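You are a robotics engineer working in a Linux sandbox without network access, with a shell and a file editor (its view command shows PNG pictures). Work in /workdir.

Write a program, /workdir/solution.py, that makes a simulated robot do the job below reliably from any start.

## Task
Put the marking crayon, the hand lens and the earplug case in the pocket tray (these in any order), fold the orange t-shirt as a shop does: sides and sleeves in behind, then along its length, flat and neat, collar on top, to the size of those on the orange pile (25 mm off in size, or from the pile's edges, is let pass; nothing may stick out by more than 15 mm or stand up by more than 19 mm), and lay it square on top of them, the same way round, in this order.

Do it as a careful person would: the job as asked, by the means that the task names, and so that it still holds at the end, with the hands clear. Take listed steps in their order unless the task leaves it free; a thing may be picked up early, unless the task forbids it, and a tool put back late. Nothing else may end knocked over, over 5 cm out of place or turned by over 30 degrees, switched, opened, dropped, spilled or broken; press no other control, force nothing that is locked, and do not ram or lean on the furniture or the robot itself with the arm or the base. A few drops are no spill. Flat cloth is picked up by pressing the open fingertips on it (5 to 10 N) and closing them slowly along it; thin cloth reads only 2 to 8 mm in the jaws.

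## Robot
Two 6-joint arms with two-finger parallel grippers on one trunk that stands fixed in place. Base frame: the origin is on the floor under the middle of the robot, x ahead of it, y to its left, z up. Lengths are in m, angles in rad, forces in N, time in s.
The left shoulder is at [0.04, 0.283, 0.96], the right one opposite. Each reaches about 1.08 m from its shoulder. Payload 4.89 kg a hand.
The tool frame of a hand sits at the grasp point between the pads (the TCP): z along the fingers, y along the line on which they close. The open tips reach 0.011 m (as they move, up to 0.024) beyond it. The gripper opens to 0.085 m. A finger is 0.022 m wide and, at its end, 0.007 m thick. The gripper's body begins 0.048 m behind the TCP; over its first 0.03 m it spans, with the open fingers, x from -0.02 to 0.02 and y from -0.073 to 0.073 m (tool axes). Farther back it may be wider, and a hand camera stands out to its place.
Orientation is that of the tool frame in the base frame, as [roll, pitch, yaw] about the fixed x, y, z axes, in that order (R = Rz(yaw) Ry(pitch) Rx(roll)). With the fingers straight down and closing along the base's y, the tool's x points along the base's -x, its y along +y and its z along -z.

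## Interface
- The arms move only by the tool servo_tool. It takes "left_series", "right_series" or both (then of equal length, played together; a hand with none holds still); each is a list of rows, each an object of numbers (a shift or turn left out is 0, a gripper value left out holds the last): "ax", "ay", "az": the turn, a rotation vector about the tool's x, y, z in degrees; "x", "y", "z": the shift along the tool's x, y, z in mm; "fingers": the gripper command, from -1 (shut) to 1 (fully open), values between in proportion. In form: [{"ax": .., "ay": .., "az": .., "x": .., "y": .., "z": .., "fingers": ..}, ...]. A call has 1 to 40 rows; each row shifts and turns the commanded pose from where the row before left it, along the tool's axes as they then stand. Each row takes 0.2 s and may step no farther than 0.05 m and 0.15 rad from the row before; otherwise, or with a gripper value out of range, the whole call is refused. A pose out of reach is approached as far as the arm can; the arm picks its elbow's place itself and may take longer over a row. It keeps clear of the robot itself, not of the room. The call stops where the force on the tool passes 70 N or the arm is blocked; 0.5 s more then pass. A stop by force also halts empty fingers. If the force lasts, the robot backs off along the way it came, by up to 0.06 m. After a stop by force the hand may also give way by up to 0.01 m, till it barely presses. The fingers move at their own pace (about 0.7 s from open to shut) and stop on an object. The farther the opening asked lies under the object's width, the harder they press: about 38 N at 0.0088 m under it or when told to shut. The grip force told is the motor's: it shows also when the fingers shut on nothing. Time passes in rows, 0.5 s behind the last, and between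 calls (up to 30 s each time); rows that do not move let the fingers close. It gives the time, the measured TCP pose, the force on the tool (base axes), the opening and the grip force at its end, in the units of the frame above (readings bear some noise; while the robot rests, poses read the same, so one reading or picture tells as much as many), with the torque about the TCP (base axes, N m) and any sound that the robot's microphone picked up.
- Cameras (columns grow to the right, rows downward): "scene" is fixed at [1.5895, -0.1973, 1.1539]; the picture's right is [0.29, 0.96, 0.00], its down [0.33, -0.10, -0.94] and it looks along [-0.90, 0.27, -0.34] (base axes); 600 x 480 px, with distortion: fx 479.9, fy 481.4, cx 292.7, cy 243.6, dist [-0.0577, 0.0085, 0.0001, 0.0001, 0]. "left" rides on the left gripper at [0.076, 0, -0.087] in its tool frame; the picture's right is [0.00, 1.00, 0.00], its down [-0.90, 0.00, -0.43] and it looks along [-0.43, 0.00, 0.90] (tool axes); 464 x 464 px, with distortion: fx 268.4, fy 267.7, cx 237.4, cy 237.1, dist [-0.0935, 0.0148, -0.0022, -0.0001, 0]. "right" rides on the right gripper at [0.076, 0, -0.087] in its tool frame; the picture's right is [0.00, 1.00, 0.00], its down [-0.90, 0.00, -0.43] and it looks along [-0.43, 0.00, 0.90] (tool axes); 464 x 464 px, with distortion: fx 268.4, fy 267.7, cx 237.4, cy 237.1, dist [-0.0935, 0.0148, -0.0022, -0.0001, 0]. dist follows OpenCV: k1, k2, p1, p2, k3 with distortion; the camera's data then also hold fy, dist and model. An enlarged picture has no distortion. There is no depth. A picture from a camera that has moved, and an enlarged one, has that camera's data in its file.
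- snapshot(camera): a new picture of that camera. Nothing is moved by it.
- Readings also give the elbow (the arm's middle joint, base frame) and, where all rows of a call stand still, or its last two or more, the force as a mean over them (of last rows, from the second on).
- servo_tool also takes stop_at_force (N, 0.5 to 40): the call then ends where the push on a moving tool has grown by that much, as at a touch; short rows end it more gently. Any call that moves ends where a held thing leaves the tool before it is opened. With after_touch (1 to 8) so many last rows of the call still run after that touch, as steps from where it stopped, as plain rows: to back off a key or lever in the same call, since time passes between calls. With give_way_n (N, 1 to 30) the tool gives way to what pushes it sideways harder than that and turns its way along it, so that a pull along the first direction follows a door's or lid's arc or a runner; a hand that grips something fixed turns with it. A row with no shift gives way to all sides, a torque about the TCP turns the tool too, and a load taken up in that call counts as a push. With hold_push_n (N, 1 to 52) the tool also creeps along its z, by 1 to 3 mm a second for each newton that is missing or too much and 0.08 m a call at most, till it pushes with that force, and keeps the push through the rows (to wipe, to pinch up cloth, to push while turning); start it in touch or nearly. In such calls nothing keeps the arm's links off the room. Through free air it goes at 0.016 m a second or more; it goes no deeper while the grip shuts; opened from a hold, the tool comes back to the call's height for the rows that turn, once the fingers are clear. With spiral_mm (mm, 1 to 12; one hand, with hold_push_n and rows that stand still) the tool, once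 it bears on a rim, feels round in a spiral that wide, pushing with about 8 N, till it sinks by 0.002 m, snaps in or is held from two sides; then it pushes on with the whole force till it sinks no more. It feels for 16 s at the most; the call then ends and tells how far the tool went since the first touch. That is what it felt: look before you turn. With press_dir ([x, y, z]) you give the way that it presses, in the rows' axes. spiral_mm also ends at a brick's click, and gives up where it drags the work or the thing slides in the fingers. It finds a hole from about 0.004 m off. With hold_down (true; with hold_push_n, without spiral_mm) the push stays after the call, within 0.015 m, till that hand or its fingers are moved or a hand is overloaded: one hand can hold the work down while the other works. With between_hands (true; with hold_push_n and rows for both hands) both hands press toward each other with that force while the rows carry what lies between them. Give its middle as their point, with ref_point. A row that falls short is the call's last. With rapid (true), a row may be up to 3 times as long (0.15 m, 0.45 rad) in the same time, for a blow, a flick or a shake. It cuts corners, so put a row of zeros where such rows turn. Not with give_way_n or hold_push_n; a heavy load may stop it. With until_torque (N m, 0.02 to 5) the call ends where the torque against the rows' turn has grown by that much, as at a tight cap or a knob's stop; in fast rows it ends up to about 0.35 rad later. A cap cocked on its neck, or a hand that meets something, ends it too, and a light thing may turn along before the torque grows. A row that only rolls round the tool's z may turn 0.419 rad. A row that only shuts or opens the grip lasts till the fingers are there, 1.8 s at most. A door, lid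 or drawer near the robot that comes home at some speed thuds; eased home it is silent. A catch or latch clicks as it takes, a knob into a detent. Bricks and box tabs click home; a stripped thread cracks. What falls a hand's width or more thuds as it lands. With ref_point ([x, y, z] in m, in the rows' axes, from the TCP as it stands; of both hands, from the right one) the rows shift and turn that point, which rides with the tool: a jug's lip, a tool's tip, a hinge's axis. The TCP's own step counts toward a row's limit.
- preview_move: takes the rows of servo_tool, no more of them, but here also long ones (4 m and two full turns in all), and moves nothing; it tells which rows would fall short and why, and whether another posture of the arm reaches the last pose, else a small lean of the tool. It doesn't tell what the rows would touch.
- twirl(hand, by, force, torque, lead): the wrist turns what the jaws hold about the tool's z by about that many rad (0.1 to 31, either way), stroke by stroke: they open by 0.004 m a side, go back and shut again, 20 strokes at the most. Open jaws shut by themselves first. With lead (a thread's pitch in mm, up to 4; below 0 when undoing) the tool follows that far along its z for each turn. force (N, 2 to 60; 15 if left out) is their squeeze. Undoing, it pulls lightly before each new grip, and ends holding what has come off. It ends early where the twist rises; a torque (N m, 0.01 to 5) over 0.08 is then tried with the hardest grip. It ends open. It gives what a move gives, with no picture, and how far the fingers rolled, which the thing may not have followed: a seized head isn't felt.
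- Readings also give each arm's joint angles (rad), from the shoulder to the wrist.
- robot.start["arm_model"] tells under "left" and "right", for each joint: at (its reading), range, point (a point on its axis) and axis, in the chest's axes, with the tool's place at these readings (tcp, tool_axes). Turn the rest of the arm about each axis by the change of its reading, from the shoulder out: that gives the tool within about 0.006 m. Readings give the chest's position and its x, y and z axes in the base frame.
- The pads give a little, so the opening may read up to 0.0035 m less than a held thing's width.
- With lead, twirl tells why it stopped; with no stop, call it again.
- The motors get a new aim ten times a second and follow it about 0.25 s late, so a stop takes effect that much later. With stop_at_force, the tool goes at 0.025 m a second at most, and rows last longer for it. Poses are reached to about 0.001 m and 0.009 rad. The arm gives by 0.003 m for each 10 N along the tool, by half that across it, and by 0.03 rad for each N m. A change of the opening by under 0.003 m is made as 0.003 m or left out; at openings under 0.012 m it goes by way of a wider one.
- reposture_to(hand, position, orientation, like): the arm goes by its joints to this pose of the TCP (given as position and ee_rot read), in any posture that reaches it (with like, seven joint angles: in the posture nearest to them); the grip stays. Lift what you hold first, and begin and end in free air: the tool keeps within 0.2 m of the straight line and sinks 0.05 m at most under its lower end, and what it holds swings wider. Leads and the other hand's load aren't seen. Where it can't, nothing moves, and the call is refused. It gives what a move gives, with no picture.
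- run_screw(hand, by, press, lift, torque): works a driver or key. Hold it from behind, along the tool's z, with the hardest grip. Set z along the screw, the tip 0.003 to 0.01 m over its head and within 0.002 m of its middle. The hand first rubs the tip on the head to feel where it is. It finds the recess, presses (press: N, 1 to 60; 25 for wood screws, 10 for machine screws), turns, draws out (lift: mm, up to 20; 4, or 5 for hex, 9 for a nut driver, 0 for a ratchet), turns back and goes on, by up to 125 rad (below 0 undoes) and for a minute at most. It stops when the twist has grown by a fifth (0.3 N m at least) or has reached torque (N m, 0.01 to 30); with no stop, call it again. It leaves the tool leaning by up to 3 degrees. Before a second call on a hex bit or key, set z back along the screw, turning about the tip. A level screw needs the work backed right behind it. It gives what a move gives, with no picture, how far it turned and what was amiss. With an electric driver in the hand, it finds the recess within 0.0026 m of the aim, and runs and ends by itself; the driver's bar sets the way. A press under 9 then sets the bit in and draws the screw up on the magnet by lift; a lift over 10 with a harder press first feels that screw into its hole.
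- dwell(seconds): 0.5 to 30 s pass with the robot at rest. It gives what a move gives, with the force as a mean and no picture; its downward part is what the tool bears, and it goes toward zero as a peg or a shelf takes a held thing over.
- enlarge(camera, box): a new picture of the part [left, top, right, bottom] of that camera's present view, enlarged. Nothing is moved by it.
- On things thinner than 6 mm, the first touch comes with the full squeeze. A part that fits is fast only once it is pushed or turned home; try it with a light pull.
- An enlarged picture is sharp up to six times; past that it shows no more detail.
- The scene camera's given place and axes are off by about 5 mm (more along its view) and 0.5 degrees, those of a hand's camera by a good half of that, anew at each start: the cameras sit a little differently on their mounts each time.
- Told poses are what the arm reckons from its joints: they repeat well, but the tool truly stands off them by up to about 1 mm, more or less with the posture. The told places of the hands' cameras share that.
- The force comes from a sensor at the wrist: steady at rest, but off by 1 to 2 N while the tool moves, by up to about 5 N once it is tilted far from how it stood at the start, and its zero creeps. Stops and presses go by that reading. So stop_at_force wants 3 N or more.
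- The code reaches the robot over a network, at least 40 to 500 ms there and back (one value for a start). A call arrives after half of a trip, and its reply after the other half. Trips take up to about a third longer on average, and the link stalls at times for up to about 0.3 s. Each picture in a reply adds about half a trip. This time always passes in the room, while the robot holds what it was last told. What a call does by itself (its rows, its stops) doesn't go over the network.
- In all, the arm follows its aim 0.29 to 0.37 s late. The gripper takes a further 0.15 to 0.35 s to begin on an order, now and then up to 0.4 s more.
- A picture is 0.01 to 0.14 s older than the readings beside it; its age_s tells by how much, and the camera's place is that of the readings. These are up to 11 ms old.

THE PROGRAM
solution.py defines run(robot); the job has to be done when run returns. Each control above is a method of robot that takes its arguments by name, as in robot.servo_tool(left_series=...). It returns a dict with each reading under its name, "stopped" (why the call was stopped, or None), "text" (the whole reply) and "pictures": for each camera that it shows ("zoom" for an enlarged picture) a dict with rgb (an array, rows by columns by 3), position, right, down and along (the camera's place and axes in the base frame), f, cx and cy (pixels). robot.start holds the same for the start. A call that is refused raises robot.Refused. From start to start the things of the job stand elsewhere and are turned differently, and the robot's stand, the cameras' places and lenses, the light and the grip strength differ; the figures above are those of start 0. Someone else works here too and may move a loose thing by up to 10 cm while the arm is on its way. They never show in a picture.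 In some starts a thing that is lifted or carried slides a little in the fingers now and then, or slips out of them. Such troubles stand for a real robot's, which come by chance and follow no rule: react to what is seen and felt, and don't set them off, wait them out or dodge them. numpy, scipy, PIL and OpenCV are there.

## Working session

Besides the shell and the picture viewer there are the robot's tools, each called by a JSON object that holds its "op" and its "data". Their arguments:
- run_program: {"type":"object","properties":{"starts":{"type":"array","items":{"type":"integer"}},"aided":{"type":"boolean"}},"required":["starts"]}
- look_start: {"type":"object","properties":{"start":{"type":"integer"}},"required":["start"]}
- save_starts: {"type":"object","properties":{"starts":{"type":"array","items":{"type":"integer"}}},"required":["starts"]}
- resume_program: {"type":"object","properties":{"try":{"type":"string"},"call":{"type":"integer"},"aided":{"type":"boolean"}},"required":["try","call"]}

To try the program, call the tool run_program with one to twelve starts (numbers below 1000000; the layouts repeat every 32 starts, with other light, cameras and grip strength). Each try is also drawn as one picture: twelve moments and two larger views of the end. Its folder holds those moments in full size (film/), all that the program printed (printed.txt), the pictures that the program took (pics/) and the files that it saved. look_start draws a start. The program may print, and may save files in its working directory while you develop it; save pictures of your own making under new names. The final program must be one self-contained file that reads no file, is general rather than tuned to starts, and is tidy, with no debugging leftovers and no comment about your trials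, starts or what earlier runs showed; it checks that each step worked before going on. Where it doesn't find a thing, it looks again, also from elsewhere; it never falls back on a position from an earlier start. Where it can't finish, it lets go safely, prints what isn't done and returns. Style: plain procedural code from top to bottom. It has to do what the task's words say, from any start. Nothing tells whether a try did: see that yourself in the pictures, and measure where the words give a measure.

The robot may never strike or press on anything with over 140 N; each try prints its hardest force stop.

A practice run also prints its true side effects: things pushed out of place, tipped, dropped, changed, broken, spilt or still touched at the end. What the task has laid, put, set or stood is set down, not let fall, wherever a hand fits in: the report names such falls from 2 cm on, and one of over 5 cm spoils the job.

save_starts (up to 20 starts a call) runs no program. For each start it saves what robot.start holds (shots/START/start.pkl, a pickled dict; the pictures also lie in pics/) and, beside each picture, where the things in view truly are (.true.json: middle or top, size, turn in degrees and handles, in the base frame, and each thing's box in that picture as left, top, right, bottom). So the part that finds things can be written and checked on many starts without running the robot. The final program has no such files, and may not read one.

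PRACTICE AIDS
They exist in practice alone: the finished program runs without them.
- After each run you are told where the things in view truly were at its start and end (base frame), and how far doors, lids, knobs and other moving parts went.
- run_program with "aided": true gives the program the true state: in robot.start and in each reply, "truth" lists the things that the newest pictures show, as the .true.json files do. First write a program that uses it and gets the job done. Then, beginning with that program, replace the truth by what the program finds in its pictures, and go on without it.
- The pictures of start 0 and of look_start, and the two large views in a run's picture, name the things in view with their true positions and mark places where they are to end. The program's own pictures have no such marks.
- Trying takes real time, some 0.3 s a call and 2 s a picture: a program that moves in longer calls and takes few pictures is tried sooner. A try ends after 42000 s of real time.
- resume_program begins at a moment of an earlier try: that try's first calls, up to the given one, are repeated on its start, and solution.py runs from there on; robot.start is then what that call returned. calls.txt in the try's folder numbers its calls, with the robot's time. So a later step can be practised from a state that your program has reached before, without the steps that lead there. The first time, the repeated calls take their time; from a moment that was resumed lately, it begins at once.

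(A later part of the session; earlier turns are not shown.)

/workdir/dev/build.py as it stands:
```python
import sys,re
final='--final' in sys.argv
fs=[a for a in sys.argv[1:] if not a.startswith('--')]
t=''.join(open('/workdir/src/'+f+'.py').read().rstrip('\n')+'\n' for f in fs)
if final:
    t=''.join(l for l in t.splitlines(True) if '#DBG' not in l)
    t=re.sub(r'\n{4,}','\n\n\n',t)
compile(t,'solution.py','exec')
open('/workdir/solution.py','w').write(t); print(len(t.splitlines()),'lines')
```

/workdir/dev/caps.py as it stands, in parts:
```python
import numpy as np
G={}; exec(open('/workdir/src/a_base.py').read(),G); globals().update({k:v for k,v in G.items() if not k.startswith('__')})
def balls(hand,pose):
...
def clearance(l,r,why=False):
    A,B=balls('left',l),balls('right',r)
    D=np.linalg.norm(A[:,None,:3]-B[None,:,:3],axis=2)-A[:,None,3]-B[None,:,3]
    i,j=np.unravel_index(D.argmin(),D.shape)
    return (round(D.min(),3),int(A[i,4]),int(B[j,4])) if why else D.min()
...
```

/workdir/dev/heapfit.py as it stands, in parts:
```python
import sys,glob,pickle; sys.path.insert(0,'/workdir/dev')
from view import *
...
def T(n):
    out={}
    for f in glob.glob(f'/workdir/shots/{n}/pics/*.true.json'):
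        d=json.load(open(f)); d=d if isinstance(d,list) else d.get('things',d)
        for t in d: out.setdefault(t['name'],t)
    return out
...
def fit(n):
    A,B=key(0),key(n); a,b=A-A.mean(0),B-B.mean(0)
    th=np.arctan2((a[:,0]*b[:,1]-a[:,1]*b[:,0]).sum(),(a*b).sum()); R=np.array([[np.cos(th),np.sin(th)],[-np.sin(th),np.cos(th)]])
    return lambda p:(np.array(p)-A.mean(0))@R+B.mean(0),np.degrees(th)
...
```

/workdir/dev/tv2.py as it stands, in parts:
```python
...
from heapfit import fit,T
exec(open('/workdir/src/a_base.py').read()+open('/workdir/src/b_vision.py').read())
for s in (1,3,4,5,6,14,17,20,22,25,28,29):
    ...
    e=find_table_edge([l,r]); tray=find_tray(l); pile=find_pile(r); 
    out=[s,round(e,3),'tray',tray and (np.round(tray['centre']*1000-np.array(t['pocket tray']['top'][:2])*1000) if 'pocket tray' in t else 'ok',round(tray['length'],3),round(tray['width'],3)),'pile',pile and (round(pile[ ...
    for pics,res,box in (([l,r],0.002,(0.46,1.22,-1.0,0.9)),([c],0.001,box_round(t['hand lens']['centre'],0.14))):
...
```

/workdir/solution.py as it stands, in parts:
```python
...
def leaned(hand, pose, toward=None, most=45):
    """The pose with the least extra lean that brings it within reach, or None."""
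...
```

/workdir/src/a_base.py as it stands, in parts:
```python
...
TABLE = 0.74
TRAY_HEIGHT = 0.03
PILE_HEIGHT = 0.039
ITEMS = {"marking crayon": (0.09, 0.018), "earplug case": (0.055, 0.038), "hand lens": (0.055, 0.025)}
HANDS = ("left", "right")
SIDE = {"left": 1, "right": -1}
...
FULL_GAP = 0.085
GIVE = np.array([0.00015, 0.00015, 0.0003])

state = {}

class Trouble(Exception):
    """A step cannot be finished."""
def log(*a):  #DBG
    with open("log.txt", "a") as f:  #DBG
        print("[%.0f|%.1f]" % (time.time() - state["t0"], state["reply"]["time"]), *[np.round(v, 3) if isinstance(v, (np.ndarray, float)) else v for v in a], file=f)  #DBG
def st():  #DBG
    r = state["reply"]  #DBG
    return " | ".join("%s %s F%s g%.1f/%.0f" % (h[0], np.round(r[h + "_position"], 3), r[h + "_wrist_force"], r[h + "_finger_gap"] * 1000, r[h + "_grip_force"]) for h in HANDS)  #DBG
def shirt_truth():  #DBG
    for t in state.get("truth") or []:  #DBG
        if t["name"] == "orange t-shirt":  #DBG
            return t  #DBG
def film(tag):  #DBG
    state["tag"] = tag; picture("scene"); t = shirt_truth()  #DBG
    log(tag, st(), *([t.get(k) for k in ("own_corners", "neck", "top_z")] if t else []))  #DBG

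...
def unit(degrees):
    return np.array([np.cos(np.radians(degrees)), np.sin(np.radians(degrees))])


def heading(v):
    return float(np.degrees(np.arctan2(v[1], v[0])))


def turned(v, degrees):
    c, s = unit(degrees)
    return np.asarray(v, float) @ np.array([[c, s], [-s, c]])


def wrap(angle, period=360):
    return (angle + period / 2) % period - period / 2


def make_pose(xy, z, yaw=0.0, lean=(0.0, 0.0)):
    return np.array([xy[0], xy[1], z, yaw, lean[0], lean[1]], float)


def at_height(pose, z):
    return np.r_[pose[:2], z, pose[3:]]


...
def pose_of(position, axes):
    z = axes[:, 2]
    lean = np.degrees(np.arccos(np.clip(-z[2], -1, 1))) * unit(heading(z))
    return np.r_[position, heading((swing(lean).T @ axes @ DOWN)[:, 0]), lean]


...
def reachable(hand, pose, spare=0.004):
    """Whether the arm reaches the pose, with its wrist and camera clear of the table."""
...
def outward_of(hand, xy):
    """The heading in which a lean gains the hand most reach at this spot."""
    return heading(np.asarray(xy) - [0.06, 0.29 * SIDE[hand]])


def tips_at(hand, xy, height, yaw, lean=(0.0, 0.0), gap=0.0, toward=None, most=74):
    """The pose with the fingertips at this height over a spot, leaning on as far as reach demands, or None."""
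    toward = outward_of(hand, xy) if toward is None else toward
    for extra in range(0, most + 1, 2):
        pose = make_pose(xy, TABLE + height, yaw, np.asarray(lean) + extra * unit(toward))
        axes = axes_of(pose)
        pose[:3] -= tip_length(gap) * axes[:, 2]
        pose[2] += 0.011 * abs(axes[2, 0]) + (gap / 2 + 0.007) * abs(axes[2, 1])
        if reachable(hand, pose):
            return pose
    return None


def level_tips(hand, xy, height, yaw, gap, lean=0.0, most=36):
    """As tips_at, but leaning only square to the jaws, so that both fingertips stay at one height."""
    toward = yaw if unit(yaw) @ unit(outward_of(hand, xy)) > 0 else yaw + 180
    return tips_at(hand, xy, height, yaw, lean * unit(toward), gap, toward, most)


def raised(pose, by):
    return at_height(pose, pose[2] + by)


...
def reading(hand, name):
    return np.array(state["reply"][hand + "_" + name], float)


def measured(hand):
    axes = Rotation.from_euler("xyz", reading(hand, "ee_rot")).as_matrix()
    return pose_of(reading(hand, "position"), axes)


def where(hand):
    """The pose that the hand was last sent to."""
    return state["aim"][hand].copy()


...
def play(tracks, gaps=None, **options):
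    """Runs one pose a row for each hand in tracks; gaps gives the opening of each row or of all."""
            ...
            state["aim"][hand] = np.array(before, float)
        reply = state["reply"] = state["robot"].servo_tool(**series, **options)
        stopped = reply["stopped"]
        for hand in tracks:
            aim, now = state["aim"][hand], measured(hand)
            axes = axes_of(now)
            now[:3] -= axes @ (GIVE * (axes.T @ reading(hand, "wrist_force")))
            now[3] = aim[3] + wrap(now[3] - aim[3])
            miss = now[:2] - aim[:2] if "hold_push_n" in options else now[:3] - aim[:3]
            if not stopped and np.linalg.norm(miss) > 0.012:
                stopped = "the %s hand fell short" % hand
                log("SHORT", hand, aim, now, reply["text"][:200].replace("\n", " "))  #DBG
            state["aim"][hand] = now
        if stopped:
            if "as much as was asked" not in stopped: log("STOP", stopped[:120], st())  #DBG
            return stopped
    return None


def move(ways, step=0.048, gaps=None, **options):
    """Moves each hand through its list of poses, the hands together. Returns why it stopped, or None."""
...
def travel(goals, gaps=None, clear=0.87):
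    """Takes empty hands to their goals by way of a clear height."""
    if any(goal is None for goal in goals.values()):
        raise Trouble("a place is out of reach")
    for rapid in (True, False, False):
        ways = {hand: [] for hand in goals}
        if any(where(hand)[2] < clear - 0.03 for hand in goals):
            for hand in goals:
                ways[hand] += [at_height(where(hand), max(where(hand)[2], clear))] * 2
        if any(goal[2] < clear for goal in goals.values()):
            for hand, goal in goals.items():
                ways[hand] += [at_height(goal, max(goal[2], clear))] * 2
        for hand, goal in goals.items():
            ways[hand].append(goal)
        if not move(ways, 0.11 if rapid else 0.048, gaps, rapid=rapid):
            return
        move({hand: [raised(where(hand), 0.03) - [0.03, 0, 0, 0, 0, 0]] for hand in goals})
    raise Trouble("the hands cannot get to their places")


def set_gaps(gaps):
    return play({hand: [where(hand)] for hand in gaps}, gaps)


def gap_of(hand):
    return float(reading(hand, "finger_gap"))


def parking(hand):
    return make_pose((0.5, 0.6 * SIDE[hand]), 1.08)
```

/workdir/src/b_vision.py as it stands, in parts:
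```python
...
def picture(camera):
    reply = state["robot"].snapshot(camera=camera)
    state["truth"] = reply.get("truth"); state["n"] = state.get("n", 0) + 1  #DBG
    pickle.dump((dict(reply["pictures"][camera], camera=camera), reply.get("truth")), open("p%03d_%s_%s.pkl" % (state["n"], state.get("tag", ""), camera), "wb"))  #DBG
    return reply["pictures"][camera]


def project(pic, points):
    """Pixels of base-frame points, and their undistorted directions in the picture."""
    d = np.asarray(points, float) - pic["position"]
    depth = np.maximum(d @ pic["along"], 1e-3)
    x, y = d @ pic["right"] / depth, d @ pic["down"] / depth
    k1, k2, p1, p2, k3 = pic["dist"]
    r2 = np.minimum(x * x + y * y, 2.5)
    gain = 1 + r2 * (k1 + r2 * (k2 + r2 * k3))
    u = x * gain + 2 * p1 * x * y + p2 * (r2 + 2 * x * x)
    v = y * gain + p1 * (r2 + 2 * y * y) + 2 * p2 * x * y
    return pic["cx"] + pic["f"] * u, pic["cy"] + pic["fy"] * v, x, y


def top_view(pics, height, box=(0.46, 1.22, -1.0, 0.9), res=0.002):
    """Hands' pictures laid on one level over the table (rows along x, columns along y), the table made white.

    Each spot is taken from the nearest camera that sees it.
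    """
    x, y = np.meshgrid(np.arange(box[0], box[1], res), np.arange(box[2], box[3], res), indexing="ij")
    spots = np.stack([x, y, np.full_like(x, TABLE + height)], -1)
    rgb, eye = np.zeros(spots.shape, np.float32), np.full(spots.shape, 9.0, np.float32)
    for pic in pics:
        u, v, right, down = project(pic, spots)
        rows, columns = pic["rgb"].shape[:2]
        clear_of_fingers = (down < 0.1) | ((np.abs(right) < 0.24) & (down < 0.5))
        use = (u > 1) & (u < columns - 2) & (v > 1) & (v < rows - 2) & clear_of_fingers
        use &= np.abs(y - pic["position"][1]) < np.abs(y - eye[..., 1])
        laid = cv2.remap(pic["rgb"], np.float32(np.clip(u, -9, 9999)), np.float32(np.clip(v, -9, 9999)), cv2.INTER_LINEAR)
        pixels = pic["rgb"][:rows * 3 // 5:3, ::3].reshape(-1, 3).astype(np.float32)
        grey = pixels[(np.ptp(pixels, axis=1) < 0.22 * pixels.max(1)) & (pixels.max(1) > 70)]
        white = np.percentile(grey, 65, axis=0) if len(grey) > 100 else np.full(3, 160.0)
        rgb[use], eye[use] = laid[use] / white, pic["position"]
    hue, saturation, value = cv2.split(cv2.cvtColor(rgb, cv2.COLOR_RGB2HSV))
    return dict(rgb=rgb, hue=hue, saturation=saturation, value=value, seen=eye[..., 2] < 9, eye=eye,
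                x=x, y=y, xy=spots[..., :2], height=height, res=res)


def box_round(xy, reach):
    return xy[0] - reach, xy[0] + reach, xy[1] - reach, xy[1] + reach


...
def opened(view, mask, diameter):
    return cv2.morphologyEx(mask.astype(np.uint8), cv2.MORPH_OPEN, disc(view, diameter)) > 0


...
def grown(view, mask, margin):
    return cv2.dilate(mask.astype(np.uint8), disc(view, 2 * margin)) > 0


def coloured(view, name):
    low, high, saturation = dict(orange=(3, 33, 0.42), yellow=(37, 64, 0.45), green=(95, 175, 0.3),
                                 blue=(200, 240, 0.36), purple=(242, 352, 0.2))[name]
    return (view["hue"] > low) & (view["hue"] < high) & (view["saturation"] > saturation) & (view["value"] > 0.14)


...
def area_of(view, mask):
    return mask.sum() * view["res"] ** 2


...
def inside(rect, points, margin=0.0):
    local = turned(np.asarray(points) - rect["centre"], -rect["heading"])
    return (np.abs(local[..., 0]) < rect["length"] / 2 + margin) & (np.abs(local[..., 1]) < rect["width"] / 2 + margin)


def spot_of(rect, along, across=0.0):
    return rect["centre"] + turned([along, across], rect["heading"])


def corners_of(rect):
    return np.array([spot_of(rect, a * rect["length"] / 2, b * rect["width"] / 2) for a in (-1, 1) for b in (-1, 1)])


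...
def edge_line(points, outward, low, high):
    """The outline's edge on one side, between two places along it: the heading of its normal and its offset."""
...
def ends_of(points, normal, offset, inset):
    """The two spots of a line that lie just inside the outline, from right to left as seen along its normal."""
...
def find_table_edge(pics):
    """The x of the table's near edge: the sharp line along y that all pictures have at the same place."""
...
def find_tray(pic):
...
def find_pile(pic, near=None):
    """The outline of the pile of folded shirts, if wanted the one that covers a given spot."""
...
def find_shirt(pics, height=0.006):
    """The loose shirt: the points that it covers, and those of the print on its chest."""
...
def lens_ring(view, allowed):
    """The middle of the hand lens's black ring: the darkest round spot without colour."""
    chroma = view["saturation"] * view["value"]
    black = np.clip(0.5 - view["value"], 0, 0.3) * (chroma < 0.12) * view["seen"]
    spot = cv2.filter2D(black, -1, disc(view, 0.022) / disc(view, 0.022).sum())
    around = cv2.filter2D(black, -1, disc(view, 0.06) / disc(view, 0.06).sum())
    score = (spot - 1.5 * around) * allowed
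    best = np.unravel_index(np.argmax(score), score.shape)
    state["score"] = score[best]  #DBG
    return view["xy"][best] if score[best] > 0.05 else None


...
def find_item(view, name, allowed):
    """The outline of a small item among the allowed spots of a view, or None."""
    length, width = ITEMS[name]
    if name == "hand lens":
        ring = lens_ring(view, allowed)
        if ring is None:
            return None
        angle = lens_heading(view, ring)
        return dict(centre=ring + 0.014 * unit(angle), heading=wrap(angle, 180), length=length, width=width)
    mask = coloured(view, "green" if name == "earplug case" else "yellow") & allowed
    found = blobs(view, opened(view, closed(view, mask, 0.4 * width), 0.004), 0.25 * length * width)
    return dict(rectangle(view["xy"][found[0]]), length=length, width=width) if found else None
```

```bash
cd /workdir; python3 - <<'E'
t=open('src/b_vision.py').read()
t=t.replace("(down < 0.1) |","(down < 0.125) |")
t=t.replace('''    score = (spot - 1.5 * around) * allowed
''','''    score = (spot - 1.5 * around) * (allowed & ~grown(view, coloured(view, "orange"), 0.009))
''').replace("score[best] > 0.05","score[best] > 0.075").replace("ring + 0.014 *","ring + 0.018 *")
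t=t.replace('''def project(pic, points):''','''def look_down(hand, y, x=0.66):
    return leaned(hand, make_pose((x, y), 1.22, 0, (12, 0)))


def look_round(shift=(0.0, 0.0), apart=0.25):
    """A picture from each hand, from high over the table."""
    travel({hand: look_down(hand, state["middle"] + apart * SIDE[hand] + shift[1], 0.66 + shift[0]) for hand in HANDS},
           {hand: FULL_GAP for hand in HANDS})
    return [picture(hand) for hand in HANDS]


def project(pic, points):''')
open('src/b_vision.py','w').write(t)
t=open('src/a_base.py').read()
t=t.replace('''def tips_at(''','''def leaned(hand, pose):
    """The pose with the least extra lean that brings it within reach."""
    options = (pose + np.r_[0, 0, 0, 0, extra * unit(outward_of(hand, pose[:2]))] for extra in range(0, 50, 2))
    return next((option for option in options if reachable(hand, option)), pose)


def tips_at(''',1)
t=t.replace("[at_height(where(hand), max(where(hand)[2], clear))] * 2","[leaned(hand, at_height(where(hand), max(where(hand)[2], clear)))]")
t=t.replace("[at_height(goal, max(goal[2], clear))] * 2","[leaned(hand, at_height(goal, max(goal[2], clear)))]")
t=t.replace('''        for hand, goal in goals.items():
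            ways[hand].append(goal)
''','''        for hand, goal in goals.items():
            ways[hand] = [pose for pose in ways[hand] for _ in range(2)] + [goal]
''')
t=t.replace('''GIVE = np''','''OTHER = {"left": "right", "right": "left"}
OTHER_VIEWS = ((0.0, 0.0), (0.06, -0.15), (0.06, 0.15), (-0.04, -0.25), (-0.04, 0.25))
GIVE = np''')
open('src/a_base.py','w').write(t)
E
cat > src/c_items.py <<'E'


# ---------------------------------------------------------------- the small things


def find_places():
    """Finds the table's edge, the tray and the pile."""
    state.update(middle=-0.05, tray=None, pile=None)
    for shift in OTHER_VIEWS:
        pics = look_round(shift, 0.36)
        if shift == OTHER_VIEWS[0]:
            state["edge"] = find_table_edge(pics)
        note_places(pics)
        if state["tray"] and state["pile"]:
            state["home"] = state["pile"]
            state["middle"] = state["tray"]["centre"][1] - 0.43
            log("places", state["edge"], state["tray"], state["pile"])  #DBG
            return
    raise Trouble("the tray or the pile cannot be found")


def note_places(pics):
    state["tray"] = find_tray(pics[0]) or state["tray"]
    state["pile"] = find_pile(pics[1]) or state["pile"]


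def on_table(view):
    return ((view["x"] > state["edge"] + 0.004) & (view["y"] > state["pile"]["centre"][1] - 0.18)
            & (view["y"] < state["tray"]["centre"][1] + 0.16))


def clutter_in(view, item, others):
    """What a finger must not land on beside an item."""
    mask = coloured(view, "orange") | (coloured(view, "blue") & inside(state["tray"], view["xy"], 0.01))
    for other in others:
        mask |= inside(other, view["xy"], 0.002)
    return mask & ~inside(item, view["xy"], 0.003)


def grip_for(hand, item, view, others):
    """How the hand can take an item with both fingers clear of everything else, or None."""
    clutter = view["xy"][clutter_in(view, item, others)]
    options = [(0.0, 0, item["width"])]
    if item["length"] < 0.06:
        options.append((0.0, 90, item["length"]))
    options += [(share * item["length"], 0, item["width"]) for share in (0.16, -0.16, 0.3, -0.3)]
    for room in (0.022, 0.014):
        for along, turn, width in options:
            spot, yaw = spot_of(item, along), wrap(item["heading"] + turn, 180)
            fingers = dict(centre=spot, heading=yaw, length=0.022, width=width + room + 0.014)
            if inside(fingers, clutter, 0.003).sum() * view["res"] ** 2 < 1e-5:
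                pose = level_tips(hand, spot, 0.004, yaw, width, most=22 if hand == "left" else 34)
                if pose is not None:
                    return dict(pose=pose, width=width, gap=width + room, item=item)
    return None


def holds(hand, grip):
    return abs(gap_of(hand) - grip["width"]) < 0.4 * grip["width"]


def pick_up(hand, name, grip, others):
    """Looks at the item from close by and takes it. Returns the grip, or None."""
    travel({OTHER[hand]: parking(OTHER[hand])})
    for _ in range(3):
        travel({hand: leaned(hand, raised(grip["pose"], 0.095))}, {hand: FULL_GAP})
        before = grip["item"]["centre"]
        view = top_view([picture(hand)], 0.011, box_round(before, 0.15), 0.001)
        item = find_item(view, name, on_table(view))
        grip = item and grip_for(hand, item, view, others)
        log("close", hand, name, item, grip and grip["pose"])  #DBG
        if not grip:
            return None
        if np.linalg.norm(item["centre"] - before) < 0.025:
            break
    pose = grip["pose"]
    stopped = (move({hand: [leaned(hand, raised(pose, 0.06)), raised(pose, 0.026)]}, 0.03, {hand: grip["gap"]})
               or move({hand: [pose]}, 0.005, stop_at_force=6))
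    if stopped and where(hand)[2] > pose[2] + 0.005:
        if not lies_on_cloth(view, item):
            return None
        move({hand: [raised(where(hand), 0.005)]})
    set_gaps({hand: grip["width"] - 0.009})
    if holds(hand, grip):
        move({hand: [raised(where(hand), 0.015)]})
    log("picked", st())  #DBG
    if holds(hand, grip):
        return grip
    set_gaps({hand: FULL_GAP})
    return None


def lies_on_cloth(view, item):
    rim = inside(item, view["xy"], 0.02) & ~inside(item, view["xy"], 0.006) & view["seen"]
    return rim.any() and coloured(view, "orange")[rim].mean() > 0.7


def placing_pose(hand, grip, centre, direction, floor):
    """The pose that lays the held item at a spot, its length along the given heading."""
    pose, item = grip["pose"], grip["item"]
    turn = wrap(direction - item["heading"], 180)
    for turn in sorted((turn, turn - 180, turn + 180), key=lambda t: abs(pose[3] + t)):
        xy = centre + turned(pose[:2] - item["centre"], turn)
        place = make_pose(xy, pose[2] + floor, pose[3] + turn, turned(pose[4:], turn))
        if abs(place[3]) <= 125 and reachable(hand, place):
            return place
    return None


def carry_item(hand, grip, place):
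    """Takes the held item, low over the cloth, to above its place. Tells whether it is still held."""
    over = [leaned(hand, at_height(pose, grip["pose"][2] + 0.085)) for pose in (where(hand), place)]
    for _ in range(2):
        if move({hand: over}) and holds(hand, grip):
            over = over[1:]
        else:
            break
    return holds(hand, grip)


def set_down(hand, grip, place):
    if not move({hand: [raised(place, 0.025)]}, 0.03):
        move({hand: [raised(place, -0.002)]}, 0.005, stop_at_force=4)
    log("set down", place[2], st())  #DBG
    set_gaps({hand: grip["width"] + 0.016})
    move({hand: [leaned(hand, raised(where(hand), 0.06))]}, 0.03)


def tray_has_moved(pic):
    tray = state["tray"]
    view = top_view([pic], TRAY_HEIGHT / 2, box_round(tray["centre"], 0.25))
    blue = opened(view, coloured(view, "blue"), 0.006)
    bare = opened(view, view["seen"] & (view["saturation"] < 0.25) & (view["value"] > 0.6), 0.03)
    wrong = (blue & ~inside(tray, view["xy"], 0.018)) | (bare & inside(tray, view["xy"], -0.018))
    log("tray check", area_of(view, wrong))  #DBG
    return area_of(view, wrong) > 0.0015


def put_in_tray(name, grip):
    slot = 0.062 * (list(ITEMS).index(name) - 1)
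    for _ in range(3):
        tray = state["tray"]
        centre = tray["centre"] + slot * unit(tray["heading"])
        for lean in (1.0, 0.5, 0.0):
            place = placing_pose("left", dict(grip, pose=grip["pose"] * [1, 1, 1, 1, lean, lean]), centre, tray["heading"] + 90, 0.004)
            if place is not None:
                break
        else:
            raise Trouble("the tray is out of reach")
        if not carry_item("left", grip, place):
            return
        if not tray_has_moved(picture("left")):
            break
        move({"left": [leaned("left", make_pose(tray["centre"] - [0.06, 0], 1.12, 0, (8, 0)))]})
        state["tray"] = find_tray(picture("left")) or tray
    set_down("left", grip, place)


def hand_over(grip, view, others):
    """Lays what the right hand holds on a free spot that the left hand reaches."""
    clutter = clutter_in(view, grip["item"], others) | ~view["seen"]
    room = ndimage.distance_transform_edt(~clutter) * view["res"]
    away = np.linalg.norm(view["xy"] - [0.06, 0.42], axis=2)
    cost = (6 * np.maximum(away - 0.9, 0) + 30 * np.maximum(0.055 - room, 0)
            + 0.5 * np.linalg.norm(view["xy"] - grip["item"]["centre"], axis=2) + 9 * (view["x"] < state["edge"] + 0.05))
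    spot = view["xy"][np.unravel_index(np.argmin(cost), cost.shape)]
    place = placing_pose("right", grip, spot, outward_of("left", spot), 0.0)
    log("relay", spot, place)  #DBG
    if place is None:
        place = grip["pose"]
    if carry_item("right", grip, place):
        set_down("right", grip, place)


def slide_clear(item, view, others):
    """Slides an item that cannot be gripped where it lies to a freer and nearer spot, with a fingertip on it."""
    hand = "right" if item["centre"][1] < state["middle"] + 0.1 else "left"
    clutter = view["xy"][clutter_in(view, item, others)]

    def merit(step):
        room = [np.linalg.norm(clutter - item["centre"] - share * step, axis=1).min(initial=0.06) for share in (0.4, 1)]
        spot = item["centre"] + step
        reach = np.linalg.norm(spot - [0.06, 0.42 * SIDE[hand]])
        return sum(room) - max(reach - 0.9, 0) - (spot[0] < state["edge"] + 0.05)

    step = max((0.05 * unit(angle) for angle in range(0, 360, 20)), key=merit)
    start = tips_at(hand, item["centre"], 0.03, wrap(outward_of(hand, item["centre"]), 180))
    log("slide", item, step)  #DBG
    travel({OTHER[hand]: parking(OTHER[hand])})
    travel({hand: start}, {hand: 0.0})
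    if move({hand: [raised(start, -0.022)]}, 0.004, stop_at_force=3):
        move({hand: [where(hand) + np.r_[step, 0, 0, 0, 0]]}, 0.008, hold_push_n=4)


def stow_items():
    """Puts the small things in the tray; what the left hand cannot reach, the right hand brings to it."""
    misses = 0
    for _ in range(20):
        state["tag"] = "I"  #DBG
        pics = look_round(OTHER_VIEWS[misses % len(OTHER_VIEWS)])
        note_places(pics)
        view = top_view(pics, 0.012)
        found = {name: find_item(view, name, on_table(view)) for name in ITEMS}
        loose = {name: item for name, item in found.items() if item and not inside(state["tray"], item["centre"], -0.01)}
        log("items", {n: i and (np.round(i["centre"], 3).tolist(), round(i["heading"])) for n, i in found.items()}, list(loose), state["score"])  #DBG
        if not loose and all(found.values()):
            return
        misses += not loose
        others = {name: [item for other, item in loose.items() if other != name] for name in loose}
        plans = ((hand, name, grip_for(hand, item, view, others[name])) for hand in HANDS for name, item in loose.items())
        hand, name, grip = next((plan for plan in plans if plan[2]), (None, next(iter(loose), None), None))
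        if grip:
            grip = pick_up(hand, name, grip, others[name])
            if grip and hand == "left":
                put_in_tray(name, grip)
            elif grip:
                hand_over(grip, view, others[name])
            else:
                misses += 1
        elif name:
            slide_clear(loose[name], view, others[name])
    raise Trouble("not all of the small things could be put in the tray")
E
cat > src/d_cloth.py <<'E'


# ---------------------------------------------------------------- handling cloth
# Both hands hold the cloth along a line. A stage of that line is [x, y, height, heading from the right
# hand to the left, lean of the left hand (2), lean of the right hand (2)].


def stage(centre, height, direction=90.0, lean=(0.0, 0.0), right_lean=None):
    return np.r_[centre, height, direction, lean, lean if right_lean is None else right_lean]


def cloth_held():
    return all(gap_of(hand) > 0.0012 for hand in HANDS)


def pinch(spots, yaws, heights, gaps=(0.04, 0.04), leans=(0, 0), press=9):
    """Pinches up the cloth at two spots (left, right). Returns the hold, or None with both hands open again."""
    poses = {hand: level_tips(hand, spots[i], heights[i], yaws[i], gaps[i], leans[i]) for i, hand in enumerate(HANDS)}
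    log("pinch", np.array(spots), yaws, poses)  #DBG
    if any(pose is None for pose in poses.values()):
        raise Trouble("the cloth lies out of reach")
    travel({hand: leaned(hand, raised(pose, 0.045)) for hand, pose in poses.items()}, dict(zip(HANDS, gaps)))
    move({hand: [pose] for hand, pose in poses.items()}, 0.025)
    if press:
        play({hand: [where(hand)] * 3 for hand in HANDS}, hold_push_n=press)
    log("down", st())  #DBG
    set_gaps({hand: 0.0 for hand in HANDS})
    play({hand: [raised(where(hand), rise) for rise in (0.008, 0.018, 0.019, 0.02, 0.021, 0.022)] for hand in HANDS},
         {hand: [0, 0, 0.0034, 0.0034, 0, 0] for hand in HANDS})
    log("held", st())  #DBG
    if not cloth_held():
        move({hand: [raised(where(hand), -0.012)] for hand in HANDS})
        let_go(np.zeros(2))
        return None
    line = spots[0] - spots[1]
    height = np.mean([where(hand)[2] for hand in HANDS]) - TABLE - 0.022
    return dict(half=np.linalg.norm(line) / 2, twist=np.array(yaws, float) - heading(line),
                stage=stage((spots[0] + spots[1]) / 2, height, heading(line), poses["left"][4:], poses["right"][4:]))


def hold_poses(hold, at, half):
    poses = {}
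    for i, hand in enumerate(HANDS):
        xy = at[:2] + SIDE[hand] * half * unit(at[3])
        poses[hand] = tips_at(hand, xy, at[2], hold["twist"][i] + at[3], at[4 + 2 * i:6 + 2 * i])
    return poses


def can_hold(hold, at):
    return all(pose is not None for pose in hold_poses(hold, at, hold["half"]).values())


def carry(hold, stages, step=0.042, half=None):
    """Takes the held line through the stages, changing the distance between the hands if half is given."""
    way, before = [], hold["stage"]
    for goal in stages:
        count = max(1, int(np.ceil(max(np.linalg.norm((goal - before)[:3]) / step, abs(goal[3] - before[3]) / 6))))
        way += [before + (goal - before) * (i + 1) / count for i in range(count)]
        before = goal
    halves = np.linspace(hold["half"], half or hold["half"], len(way) + 1)[1:]
    poses = [hold_poses(hold, at, h) for at, h in zip(way, halves)]
    if any(pose is None for pair in poses for pose in pair.values()):
        log("UNREACHABLE", np.array(stages))  #DBG
        raise Trouble("the cloth would have to be carried out of reach")
    stopped = move({hand: [pair[hand] for pair in poses] for hand in HANDS}, 0.0495)
    if stopped or not cloth_held():
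        raise Trouble("the cloth slipped or the hands were stopped")
    hold.update(stage=way[-1], half=halves[-1])


def pull_taut(hold, step, most):
    """Moves the hands apart until the cloth between them draws."""
    for _ in range(most):
        pull = (reading("right", "wrist_force") - reading("left", "wrist_force"))[:2] @ unit(hold["stage"][3]) / 2
        log("taut", hold["half"] * 2, pull)  #DBG
        if pull > 1.8:
            break
        carry(hold, [hold["stage"]], half=hold["half"] + step / 2)


def let_go(wipe):
    """Opens both hands and draws them off the cloth, outward and up."""
    play({hand: [raised(where(hand), rise) for rise in (0.0005, 0.001, 0.0015, 0.002)] for hand in HANDS},
         {hand: 0.03 for hand in HANDS})
    move({hand: [leaned(hand, where(hand) + np.r_[wipe, rise, 0, 0, 0]) for rise in (0.012, 0.06)] for hand in HANDS}, 0.03)


def look_at_shirt(height=0.006):
    for shift in OTHER_VIEWS:
        shirt = find_shirt(look_round(shift, 0.2), height)
        film(state["tag"])  #DBG
        if shirt:
            return shirt
    raise Trouble("the shirt cannot be found")


def tray_side():
    return min(corners_of(state["tray"])[:, 1].min(), 0.62)


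# ---------------------------------------------------------------- moving the pile


def look_at_pile(expected):
    for shift in OTHER_VIEWS:
        travel({"right": look_down("right", expected[1] + shift[1] / 2, min(expected[0] - 0.15, 0.7) + shift[0])}, {"right": FULL_GAP})
        pic = picture("right")
        pile = find_pile(pic, expected)
        log("pile", pile)  #DBG
        if pile:
            state["pile"] = pile
            return pile
    raise Trouble("the pile cannot be made out")


def draw_pile(goal):
    """Slides the bare pile to a spot, with the open fingertips pressed on its middle."""
    for _ in range(3):
        centre = state["pile"]["centre"]
        if np.linalg.norm(goal - centre) < 0.012:
            return
        travel({"left": parking("left")})
        poses = [level_tips("right", spot, PILE_HEIGHT + 0.008, 0, FULL_GAP) for spot in (centre, goal)]
        start = max(poses, key=lambda pose: np.inf if pose is None else np.linalg.norm(pose[4:]))
        travel({"right": start if start is None else level_tips("right", centre, PILE_HEIGHT + 0.008, 0, FULL_GAP, np.linalg.norm(start[4:]))},
               {"right": FULL_GAP})
        play({"right": [where("right")] * 6}, hold_push_n=9)
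        move({"right": [where("right") + np.r_[goal - centre, 0, 0, 0, 0]]}, 0.02, hold_push_n=9)
        log("drawn", st())  #DBG
        look_at_pile(goal)


def push_pile_home():
    """Pushes the pile back to where it stood, with the fingertips against its foot."""
    home = state["home"]
    for _ in range(5):
        pile = state["pile"]
        error = turned(home["centre"] - pile["centre"], -home["heading"])
        if np.abs(error).max() < 0.015 and abs(pile["heading"] - home["heading"]) < 12:
            return
        sideways = abs(error[1]) > 0.015
        face = (90 if error[1] > 0 else -90) if sideways else (0 if error[0] > 0 else 180)
        local = turned(error, -face)
        local[1] = np.clip(local[1], -0.25 * local[0], 0.25 * local[0])
        way, depth = home["heading"] + face, pile["width" if sideways else "length"] / 2
        step = turned(local, way)
        touch = pile["centre"] - turned([depth + 0.008, depth * local[1] / max(local[0], 0.01)], way)
        spots = (touch - 0.035 * unit(way), touch + step + 0.004 * unit(way))
        poses = [tips_at("right", spot, 0.005, wrap(way, 180), 24 * unit(way), FULL_GAP, way, 10) for spot in spots]
        log("push", error, poses)  #DBG
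        if any(pose is None for pose in poses):
            return
        travel({"right": raised(poses[0], 0.03)}, {"right": FULL_GAP})
        move({"right": [poses[0]]}, 0.015)
        move({"right": [poses[1]]}, 0.018)
        log("pushed", st())  #DBG
        move({"right": [where("right") - np.r_[0.03 * unit(way), -0.01, 0, 0, 0]]})
        look_at_pile(pile["centre"] + step)


# ---------------------------------------------------------------- folding


def make_room():
    """Slides the pile aside if the spread shirt would not fit between it and the tray."""
    lack = SHIRT_LENGTH + 0.05 - (tray_side() - corners_of(state["pile"])[:, 1].max())
    log("lack", lack)  #DBG
    if lack > 0.012:
        draw_pile(state["pile"]["centre"] - [0, lack])
    state["middle"] = tray_side() - 0.015 - SHIRT_LENGTH / 2


def spread_heap():
    """Lifts the heap by a shoulder and the hem corner of that side, and draws it flat over the table's edge."""
    state["tag"] = "H"  #DBG
    points = look_at_shirt(0.01)["points"]
    middle = points.mean(0)
    axis = heading(np.linalg.svd(points - middle, full_matrices=False)[2][0]) % 180
    local = turned(points - middle, -axis)
    along = local[:, 0].min() + 0.112
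    shoulder = middle + turned([along, local[np.abs(local[:, 0] - along) < 0.006, 1].max() - 0.034], axis)
    reach = local @ unit(-35)
    corner = middle + turned(local[reach > reach.max() - 0.025].mean(0), axis)
    corner = corner + turned(V["corner"], axis)  #DBG
    hold = pinch((corner, shoulder), (axis - 180 + V["cyaw"], axis), (0.003, 0.02), (0.028, 0.04), press=0)
    if not hold:
        return
    edge, y = state["edge"], tray_side() - 0.045 - 0.262
    hold["twist"] = np.array([-180.0 + V["cyaw"], 0.0])
    carry(hold, [stage(hold["stage"][:2], 0.16, hold["stage"][3]), stage((edge + 0.04, y), 0.49), stage((edge - 0.13, y), 0.44)], 0.048, 0.252)
    pull_taut(hold, 0.01, 6)
    film("Ahang")  #DBG
    y = tray_side() - 0.045 - hold["half"]
    carry(hold, [stage((edge - 0.12, y), 0.1), stage((edge + 0.02, y), 0.05), stage((edge + 0.27, y), 0.025), stage((edge + 0.405, y), 0.008)], 0.048)
    let_go(np.array([0.005, 0.0]))


def fold_sides(shirt):
    """Hangs the shirt from its near fold line, so that this side falls behind, and lays it down over its far side."""
    points, width = shirt["points"], state["size"][1]
    near = shirt["points"][:, 0].min()
    way, hem = edge_line(points, 90, -near - 0.34, -near - 0.1)
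    offset = np.percentile(shirt["ink"] @ unit(way + 90), 99.5) + width / 2 - PRINT_WIDTH / 2
    spots = ends_of(points, way + 90, offset, 0.017)
    log("hem", way, hem, offset)  #DBG
    hold = pinch(spots, (way - 180, way), (0.008, 0.008))
    if not hold:
        return
    x, y = state["edge"] + 0.03, tray_side() - 0.035 - hold["half"]
    far, turn = x + width, V["turn"]
    carry(hold, [stage((x + 0.1, y), 0.15), stage((x + 0.1, y), 0.4), stage((x + 0.02, y), 0.55)], 0.048, hold["half"] + 0.003)
    pull_taut(hold, 0.005, 5)
    film("Bhang")  #DBG
    carry(hold, [stage((far + V["drag"], y), turn), stage((far, y), turn)])
    film("Bmid")  #DBG
    carry(hold, [stage((far - turn + 0.1, y), 0.1, lean=(18, 0)), stage((far - turn + 0.035, y), 0.035, lean=(25, 0)),
                 stage((far - turn - 0.005, y), 0.01, lean=(25, 0))], 0.035)
    film("Blaid")  #DBG
    let_go(np.array([-0.02, 0.0]))


def strip_of(shirt):
    """The shirt with its sides in, as a rectangle from collar to hem, and how far its sides stray from that."""
    points = shirt["points"]
    low, high = points[:, 1].min() + 0.08, points[:, 1].max() - 0.03
    near, far = edge_line(points, 180, -high, -low), edge_line(points, 0, low, high)
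    way = (near[0] - 180 + far[0]) / 2 + 90
    local = turned(points, -way)
    ends = local[:, 0].min(), local[:, 0].max()
    slices = [local[np.abs(local[:, 0] - place) < 0.01, 1] for place in np.arange(ends[0] + 0.07, ends[1] - 0.02, 0.02)]
    sides = np.array([(s.min(), s.max()) for s in slices if len(s)])
    typical = np.median(sides, 0)
    log("sides", np.round((sides - typical) * 1000).astype(int).T.tolist())  #DBG
    return dict(centre=turned([np.mean(ends), typical.mean()], way), heading=way, length=ends[1] - ends[0],
                width=typical[1] - typical[0], stray=np.abs(sides - typical).max())


def lay_from_fold(hold, centre, direction, floor):
    """Lays the shirt, which hangs from its cross fold, with its collar away from the robot."""
    length = state["size"][0]

    def at(along, height, lean=0):
        return stage(centre + along * unit(direction), floor + height, direction + 90, lean * unit(direction))

    hang = length - 0.005
    if V["skim"]:  #DBG
        carry(hold, [at(length / 2 - 0.17, hang + 0.08), at(length / 2 - 0.13, hang + 0.02), at(length / 2 + 0.005, hang + 0.015)])
    else:  #DBG
        carry(hold, [at(length / 2 - 0.17, hang + 0.08), at(length / 2, hang + 0.06)])  #DBG
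    film(state["step"] + "over")  #DBG
    carry(hold, [at(length / 2 + 0.005, hang - 0.01), at(0.1 - length / 2, 0.1, 18), at(0.04 - length / 2, 0.04, 25),
                 at(0.006 - length / 2, 0.014, 25)], 0.035)
    film(state["step"] + "laid")  #DBG
    let_go(-0.02 * unit(direction))


def fold_length(strip):
    """Hangs the shirt from its cross fold line, turns it, and lays it down with the hem behind."""
    length, width = state["size"]
    along = length - 0.005 - strip["length"] / 2
    spots = [spot_of(strip, along, side * (strip["width"] / 2 - 0.03)) for side in (-1, 1)]
    yaw = strip["heading"] - 90
    twist = np.clip((spots[0][1] + 0.05) * 230, -35, 0)
    twist = min(twist, V["twist"])  #DBG
    hold = pinch(spots, (yaw + twist, yaw), (0.012, 0.012), (V["gap"], V["gap"]), (0, 30), 10)
    if not hold:
        return
    x, y = hold["stage"][:2]
    left, right = 20 * unit(-50), 30 * unit(45)
    carry(hold, [stage((x - 0.01, y), 0.12, yaw, left, right), stage((x - 0.05, y), 0.46, yaw, left, right)], half=hold["half"] + 0.002)
    film("Dlift")  #DBG
    centre = np.array([state["edge"] + 0.03 + length / 2, min(0.07, tray_side() - 0.02 - width / 2)])
    carry(hold, [stage((x - 0.05, (y + centre[1]) / 2), 0.46, 45, left, right), stage((x - 0.05, centre[1]), 0.46)])
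    film("Dhang")  #DBG
    state["step"] = "D"  #DBG
    if V["down"]:  #DBG
        e = state["edge"]  #DBG
        carry(hold, [stage((e - 0.08, centre[1]), 0.44), stage((e - 0.08, centre[1]), 0.14), stage((e + 0.03, centre[1]), 0.06), stage((e + 0.27, centre[1]), 0.016)]); let_go(np.array([0.01, 0.0])); return  #DBG
    lay_from_fold(hold, centre, 0.0, 0.0)


def packet_of(shirt):
    """The folded shirt as a rectangle from its fold to its collar."""
    points = shirt["points"]
    low, high = points[:, 0].min() + 0.03, points[:, 0].max() - 0.07
    left, right = edge_line(points, 90, -high, -low), edge_line(points, -90, low, high)
    way = (left[0] + right[0]) / 2
    local = turned(points, -way)
    sides = np.array([edge_line(points, way + side, *sorted(np.array([low, high]) * -np.sign(side)))[1] for side in (90, -90)])
    ends = np.percentile(local[:, 0], 0.5), local[:, 0].max()
    return dict(centre=turned([np.mean(ends), (sides[0] - sides[1]) / 2], way), heading=way, length=ends[1] - ends[0],
                width=sides.sum(), stray=max(local[:, 1].max() - sides[0], -local[:, 1].min() - sides[1]))


def bring_pile(packet):
    """Slides the pile beside the folded shirt, where both hands reach over it."""
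    pile = state["pile"]
    y = corners_of(packet)[:, 1].min() - 0.025 - (corners_of(pile)[:, 1].max() - pile["centre"][1])
    for x in np.arange(max(state["edge"] + 0.19, min(pile["centre"][0], 0.8)), state["edge"] + 0.08, -0.01):
        corner = np.array([x, y]) + turned([pile["length"] / 2 + 0.025, pile["width"] / 2 - 0.035], pile["heading"])
        if tips_at("left", corner, PILE_HEIGHT + pile["length"] + 0.06, -90, most=54) is not None:
            break
    draw_pile(np.array([x, y]))


def stack(packet):
    """Hangs the folded shirt from its fold and lays it on the pile."""
    along = 0.012 - packet["length"] / 2
    if V["down"]: along = packet["length"] / 2 - 0.016  #DBG
    spots = [spot_of(packet, along, side * (packet["width"] / 2 - 0.032)) for side in (1, -1)]
    yaw = packet["heading"]
    hold = pinch(spots, (yaw - 90, yaw + 90), (0.014, 0.014), (0.045, 0.045), press=10)
    if not hold:
        return
    x, y = hold["stage"][:2]
    carry(hold, [stage((x + 0.03, y), 0.12, yaw + 90), stage((0.7, y), 0.49, yaw + 90)], half=hold["half"] + 0.002)
    film("Ehang")  #DBG
    state["step"] = "E"  #DBG
    pile = state["pile"]
    lay_from_fold(hold, spot_of(pile, 0.006), pile["heading"], PILE_HEIGHT)
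E
cat > src/e_run.py <<'E'


def run(robot):
    state.update(robot=robot, reply=robot.start, t0=time.time())
    state["aim"] = {hand: measured(hand) for hand in HANDS}
    i = int(os.getcwd().split("start")[-1]) // 32 % 12
    V.update(corner=[(0, 0), (0.004, -0.004), (0, 0)][i % 3], cyaw=[0, 0, -35][i % 3], drag=0.06 * (i // 3 % 2), turn=(0.265, 0.295)[i // 6],
             twist=-30 * (i % 2), gap=(0.04, 0.055)[i // 2 % 2], down=i % 4 == 3, skim=i % 4 != 1)
    log(i, V)
    try:
        find_places()
        state["size"] = (0.361, 0.28)
        stow_items()
        make_room()
        spread_heap()
        state["tag"] = "A"
        fold_sides(look_at_shirt())
        state["tag"] = "B"
        strip = strip_of(look_at_shirt()); log("strip", strip)
        fold_length(strip)
        state["tag"] = "D"
        packet = packet_of(look_at_shirt(0.014)); log("packet", packet)
        state["tag"] = "P"
        bring_pile(packet)
        stack(packet)
        travel({"left": parking("left")})
        for tag in ("E", "F"):
            state["tag"] = tag
            c = state["pile"]["centre"]
            travel({"right": look_down("right", c[1], min(c[0] - 0.15, 0.7))}, {"right": FULL_GAP})
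            view = top_view([picture("right")], PILE_HEIGHT + 0.012)
            cv2.imwrite(tag + ".png", np.clip(view["rgb"][..., ::-1] * 170, 0, 255).astype(np.uint8)); film(tag)
            if tag == "E":
                push_pile_home()
    except Exception:
        import traceback; log("FAIL", traceback.format_exc()[-700:], st()); film("X")
E
sed -i 's/^PILE_HEIGHT = 0.039/PILE_HEIGHT = 0.039\nSHIRT_LENGTH = 0.685\nPRINT_WIDTH = 0.186/; s/^state = {}/state = {}\nV = {}  #DBG/' src/a_base.py
python3 dev/build.py a_base b_vision c_items d_cloth e_run
cat > dev/fake.py <<'E'
"""offline stand-in: python3 dev/fake.py START...  (runs solution.py in tmp/fake_startN; checks rows, reach, arm clearance)"""
import sys,os,pickle,numpy as np,cv2,shutil,glob
from scipy.spatial.transform import Rotation as Rot
sys.path.insert(0,'/workdir/dev')
from lib0 import ray
import caps
from heapfit import fit,T
class Refused(Exception): pass
def rect(c,l,w,h):
    a=np.radians(h); R=np.array([[np.cos(a),np.sin(a)],[-np.sin(a),np.cos(a)]])
    return np.array(c)+np.array([[-l,-w],[-l,w],[l,w],[l,-w]])/2@R
HEAP=[(.74,-.255),(.70,-.25),(.63,.02),(.645,.04),(.64,.27),(.775,.27),(.80,.283),(.825,.26),(.82,.22),(.875,.14),(.845,-.08),(.79,-.24)]
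OR=(200,95,40)
class Fake:
    Refused=Refused
    def __init__(s,n):
        st=s.start=pickle.load(open(f'/workdir/shots/{n}/start.pkl','rb')); s.t=0; s.calls=0; s.worst=(9,); s.bad=[]
        s.p={h:np.array(st[h+'_position'],float) for h in('left','right')}
        s.R={h:Rot.from_euler('xyz',st[h+'_ee_rot']).as_matrix() for h in s.p}; s.g={h:.085 for h in s.p}; s.held={}
        t=T(n); s.heap=fit(n)[0](HEAP); s.edge=.63 if n in(4,6,17,18,28) else .58; c=t['orange t-shirt']['centre']
        q=t.get('pocket tray',dict(top=(.8,.7),yaw=-90)); s.tray=rect(q['top'][:2],.14,.22,q['yaw'])
        s.pile=np.array([{0:.84,6:.96,14:.89}.get(n,c[0]+.06),c[1]-.575]); s.ph=(n*7)%20-10
        s.items={k:[np.array(t[k]['centre'][:2]),t[k]['yaw']+(0 if k=='earplug case' else 90)] for k in('marking crayon','earplug case','hand lens')}
    def rep(s,**k):
        r=dict(time=s.t,stopped=None,text='',pictures={}); s.calls+=1
        for h in s.p:
            r.update({h+'_position':list(s.p[h]),h+'_ee_rot':list(Rot.from_matrix(s.R[h]).as_euler('xyz')),h+'_wrist_force':[0,-3*caps.SIDE[h],0],h+'_torque':[0,0,0],h+'_finger_gap':max(s.g[h]+(.009 if h in s.held else 0),.005),h+'_grip_force':30})
        r.update(k); return r
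    def pose(s,h): return caps.pose_of(s.p[h],s.R[h])
    def servo_tool(s,left_series=None,right_series=None,**o):
        S={h:r for h,r in(('left',left_series),('right',right_series)) if r is not None}; n={len(r) for r in S.values()}
        assert len(n)==1 and 1<=max(n)<=40; k=3 if o.get('rapid') else 1; tag=G['state'].get('tag')
        for i in range(max(n)):
            for h,rows in S.items():
                r=rows[i]; d=np.array([r.get(a,0) for a in'xyz'])/1e3; w=np.radians([r.get('a'+a,0) for a in'xyz'])
                if np.linalg.norm(d)>.05*k or np.linalg.norm(w)>.15*k: raise Refused('row too long %s %s'%(d,w))
                a=s.pose(h); step=s.R[h]@d; s.p[h]=s.p[h]+step; s.R[h]=s.R[h]@Rot.from_rotvec(w).as_matrix(); b=s.pose(h)
                if not caps.reachable(h,b,-0.004): s.bad.append((tag,h,np.round(b,2).tolist()))
                tip=b[:2]+.02*s.R[h][:2,2]
                if h in s.held: it=s.items[s.held[h]]; it[0]=b[:2]+caps.turned(it[0]-a[:2],b[3]-a[3]); it[1]+=b[3]-a[3]
                elif 'hold_push_n' in o and s.g[h]>.08: s.pile+=step[:2]
                elif 'hold_push_n' in o and s.g[h]<.001:
                    for it in s.items.values():
                        if np.linalg.norm(it[0]-tip)<.03: it[0]=it[0]+step[:2]
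                elif s.g[h]>.08 and b[2]<.78 and np.abs(caps.turned(tip-s.pile,-s.ph))[0]<.187 and np.abs(caps.turned(tip-s.pile,-s.ph))[1]<.147: s.pile+=step[:2]
                if 'fingers' in r:
                    assert -1<=r['fingers']<=1; g=(r['fingers']+1)/2*.085
                    if g>s.g[h]: s.held.pop(h,0)
                    elif 0<g<s.g[h]-.015 and b[2]<.775 and tag=='I':
                        for k2,it in s.items.items():
                            if np.linalg.norm(it[0]-tip)<.035: s.held[h]=k2
                    s.g[h]=g
            c=caps.clearance(s.pose('left'),s.pose('right'))
            if c<s.worst[0]: s.worst=(round(c,3),tag)
        s.t+=.2*max(n)+.7
        return s.rep(stopped='as much as was asked') if o.get('stop_at_force')==3 else s.rep()
    def dwell(s,seconds): s.t+=seconds; return s.rep()
    def snapshot(s,camera):
        pic=dict(s.start['pictures'][camera]); s.t+=.3
        if camera!='scene':
            p,R=s.p[camera],s.R[camera]; S=G['state']; tag=S.get('tag','I'); e=s.edge
            pic.update(position=p+R@[.076,0,-.087],right=R@[0,1,0],down=R@[-.903,0,-.43],along=R@[-.43,0,.903])
            im=np.full((464,464,3),150,np.uint8)
            def poly(P,z,col):
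                P=np.array(P); P=np.concatenate([np.linspace(a,b,12,endpoint=False) for a,b in zip(P,np.roll(P,-1,0))])
                u,v,_,_=G['project'](pic,np.c_[P,np.full(len(P),z)]); cv2.fillPoly(im,[np.round(np.clip(np.c_[u,v],-3000,3000)*8).astype(np.int32)],col,cv2.LINE_AA,3)
            poly(rect((e-.1,p[1]),.2,1.1,0),.74,(175,175,175)); poly(s.tray,.766,(50,85,170)); poly(rect(s.pile,.363,.283,s.ph),.772,OR)
            yt=min(s.tray[:,1].min(),.62); y=yt-.36
            if tag in('I','H',''): poly(s.heap,.75,OR)
            elif tag=='A': poly(rect((e+.21,y),.42,.67,1),.746,OR); poly(rect((e+.23,y-.14),.186,.08,1),.746,(70,50,120))
            elif tag=='B': poly(rect((e+.17,y),.28,.68,-1),.746,OR); poly(rect((e+.17,y-.14),.186,.08,-1),.746,(70,50,120))
            elif tag in('D','P'): poly(rect((e+.21,min(.07,yt-.16)),.36,.28,1),.754,OR)
            for k,(c,h) in s.items.items():
                if k=='hand lens': poly(rect(c+.007*caps.unit(h),.04,.023,h),.752,(215,215,215)); poly([c-.018*caps.unit(h)+.012*caps.unit(a) for a in range(0,360,30)],.752,(25,25,25))
                else: poly(rect(c,*G['ITEMS'][k],h),.752,(220,190,30) if k[0]=='m' else (30,140,60))
            pic['rgb']=im
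        return s.rep(pictures={camera:pic})
for n in map(int,sys.argv[1:]):
    d=f'/workdir/tmp/fake_start{n}'; shutil.rmtree(d,ignore_errors=True); os.makedirs(d); os.chdir(d)
    G={}; exec(compile(open('/workdir/solution.py').read(),'solution.py','exec'),G)
    r=Fake(n%32); G['run'](r); L=open('log.txt').read()
    print(n,'sim %.0f s, %d calls, clear'%(r.t,r.calls),r.worst,'unreach',len(r.bad),r.bad[:1],'slides',L.count('slide'),'looks',L.count('] items'),L[L.index('FAIL'):][-620:-250] if 'FAIL' in L else '')
    for f in glob.glob('*.pkl'): os.remove(f)
E
time python3 dev/fake.py 0 96
```

```text
1071 lines
0 sim 251 s, 181 calls, clear (np.float64(0.082), 'Dlift') unreach 0 [] slides 0 looks 6 
96 sim 202 s, 147 calls, clear (np.float64(0.097), 'Dhang') unreach 0 [] slides 0 looks 6 FAIL Traceback (most recent call last):
  File "solution.py", line 1060, in run
    stack(packet)
    ~~~~~^^^^^^^^
  File "solution.py", line 1027, in stack
    hold = pinch(spots, (yaw - 90, yaw + 90), (0.014, 0.014), (0.045, 0.045), press=10)
  File "solution.py", line 736, in pinch
    raise Trouble("the 
real	0m16.091s
user	0m14.266s
sys	0m2.048s
```

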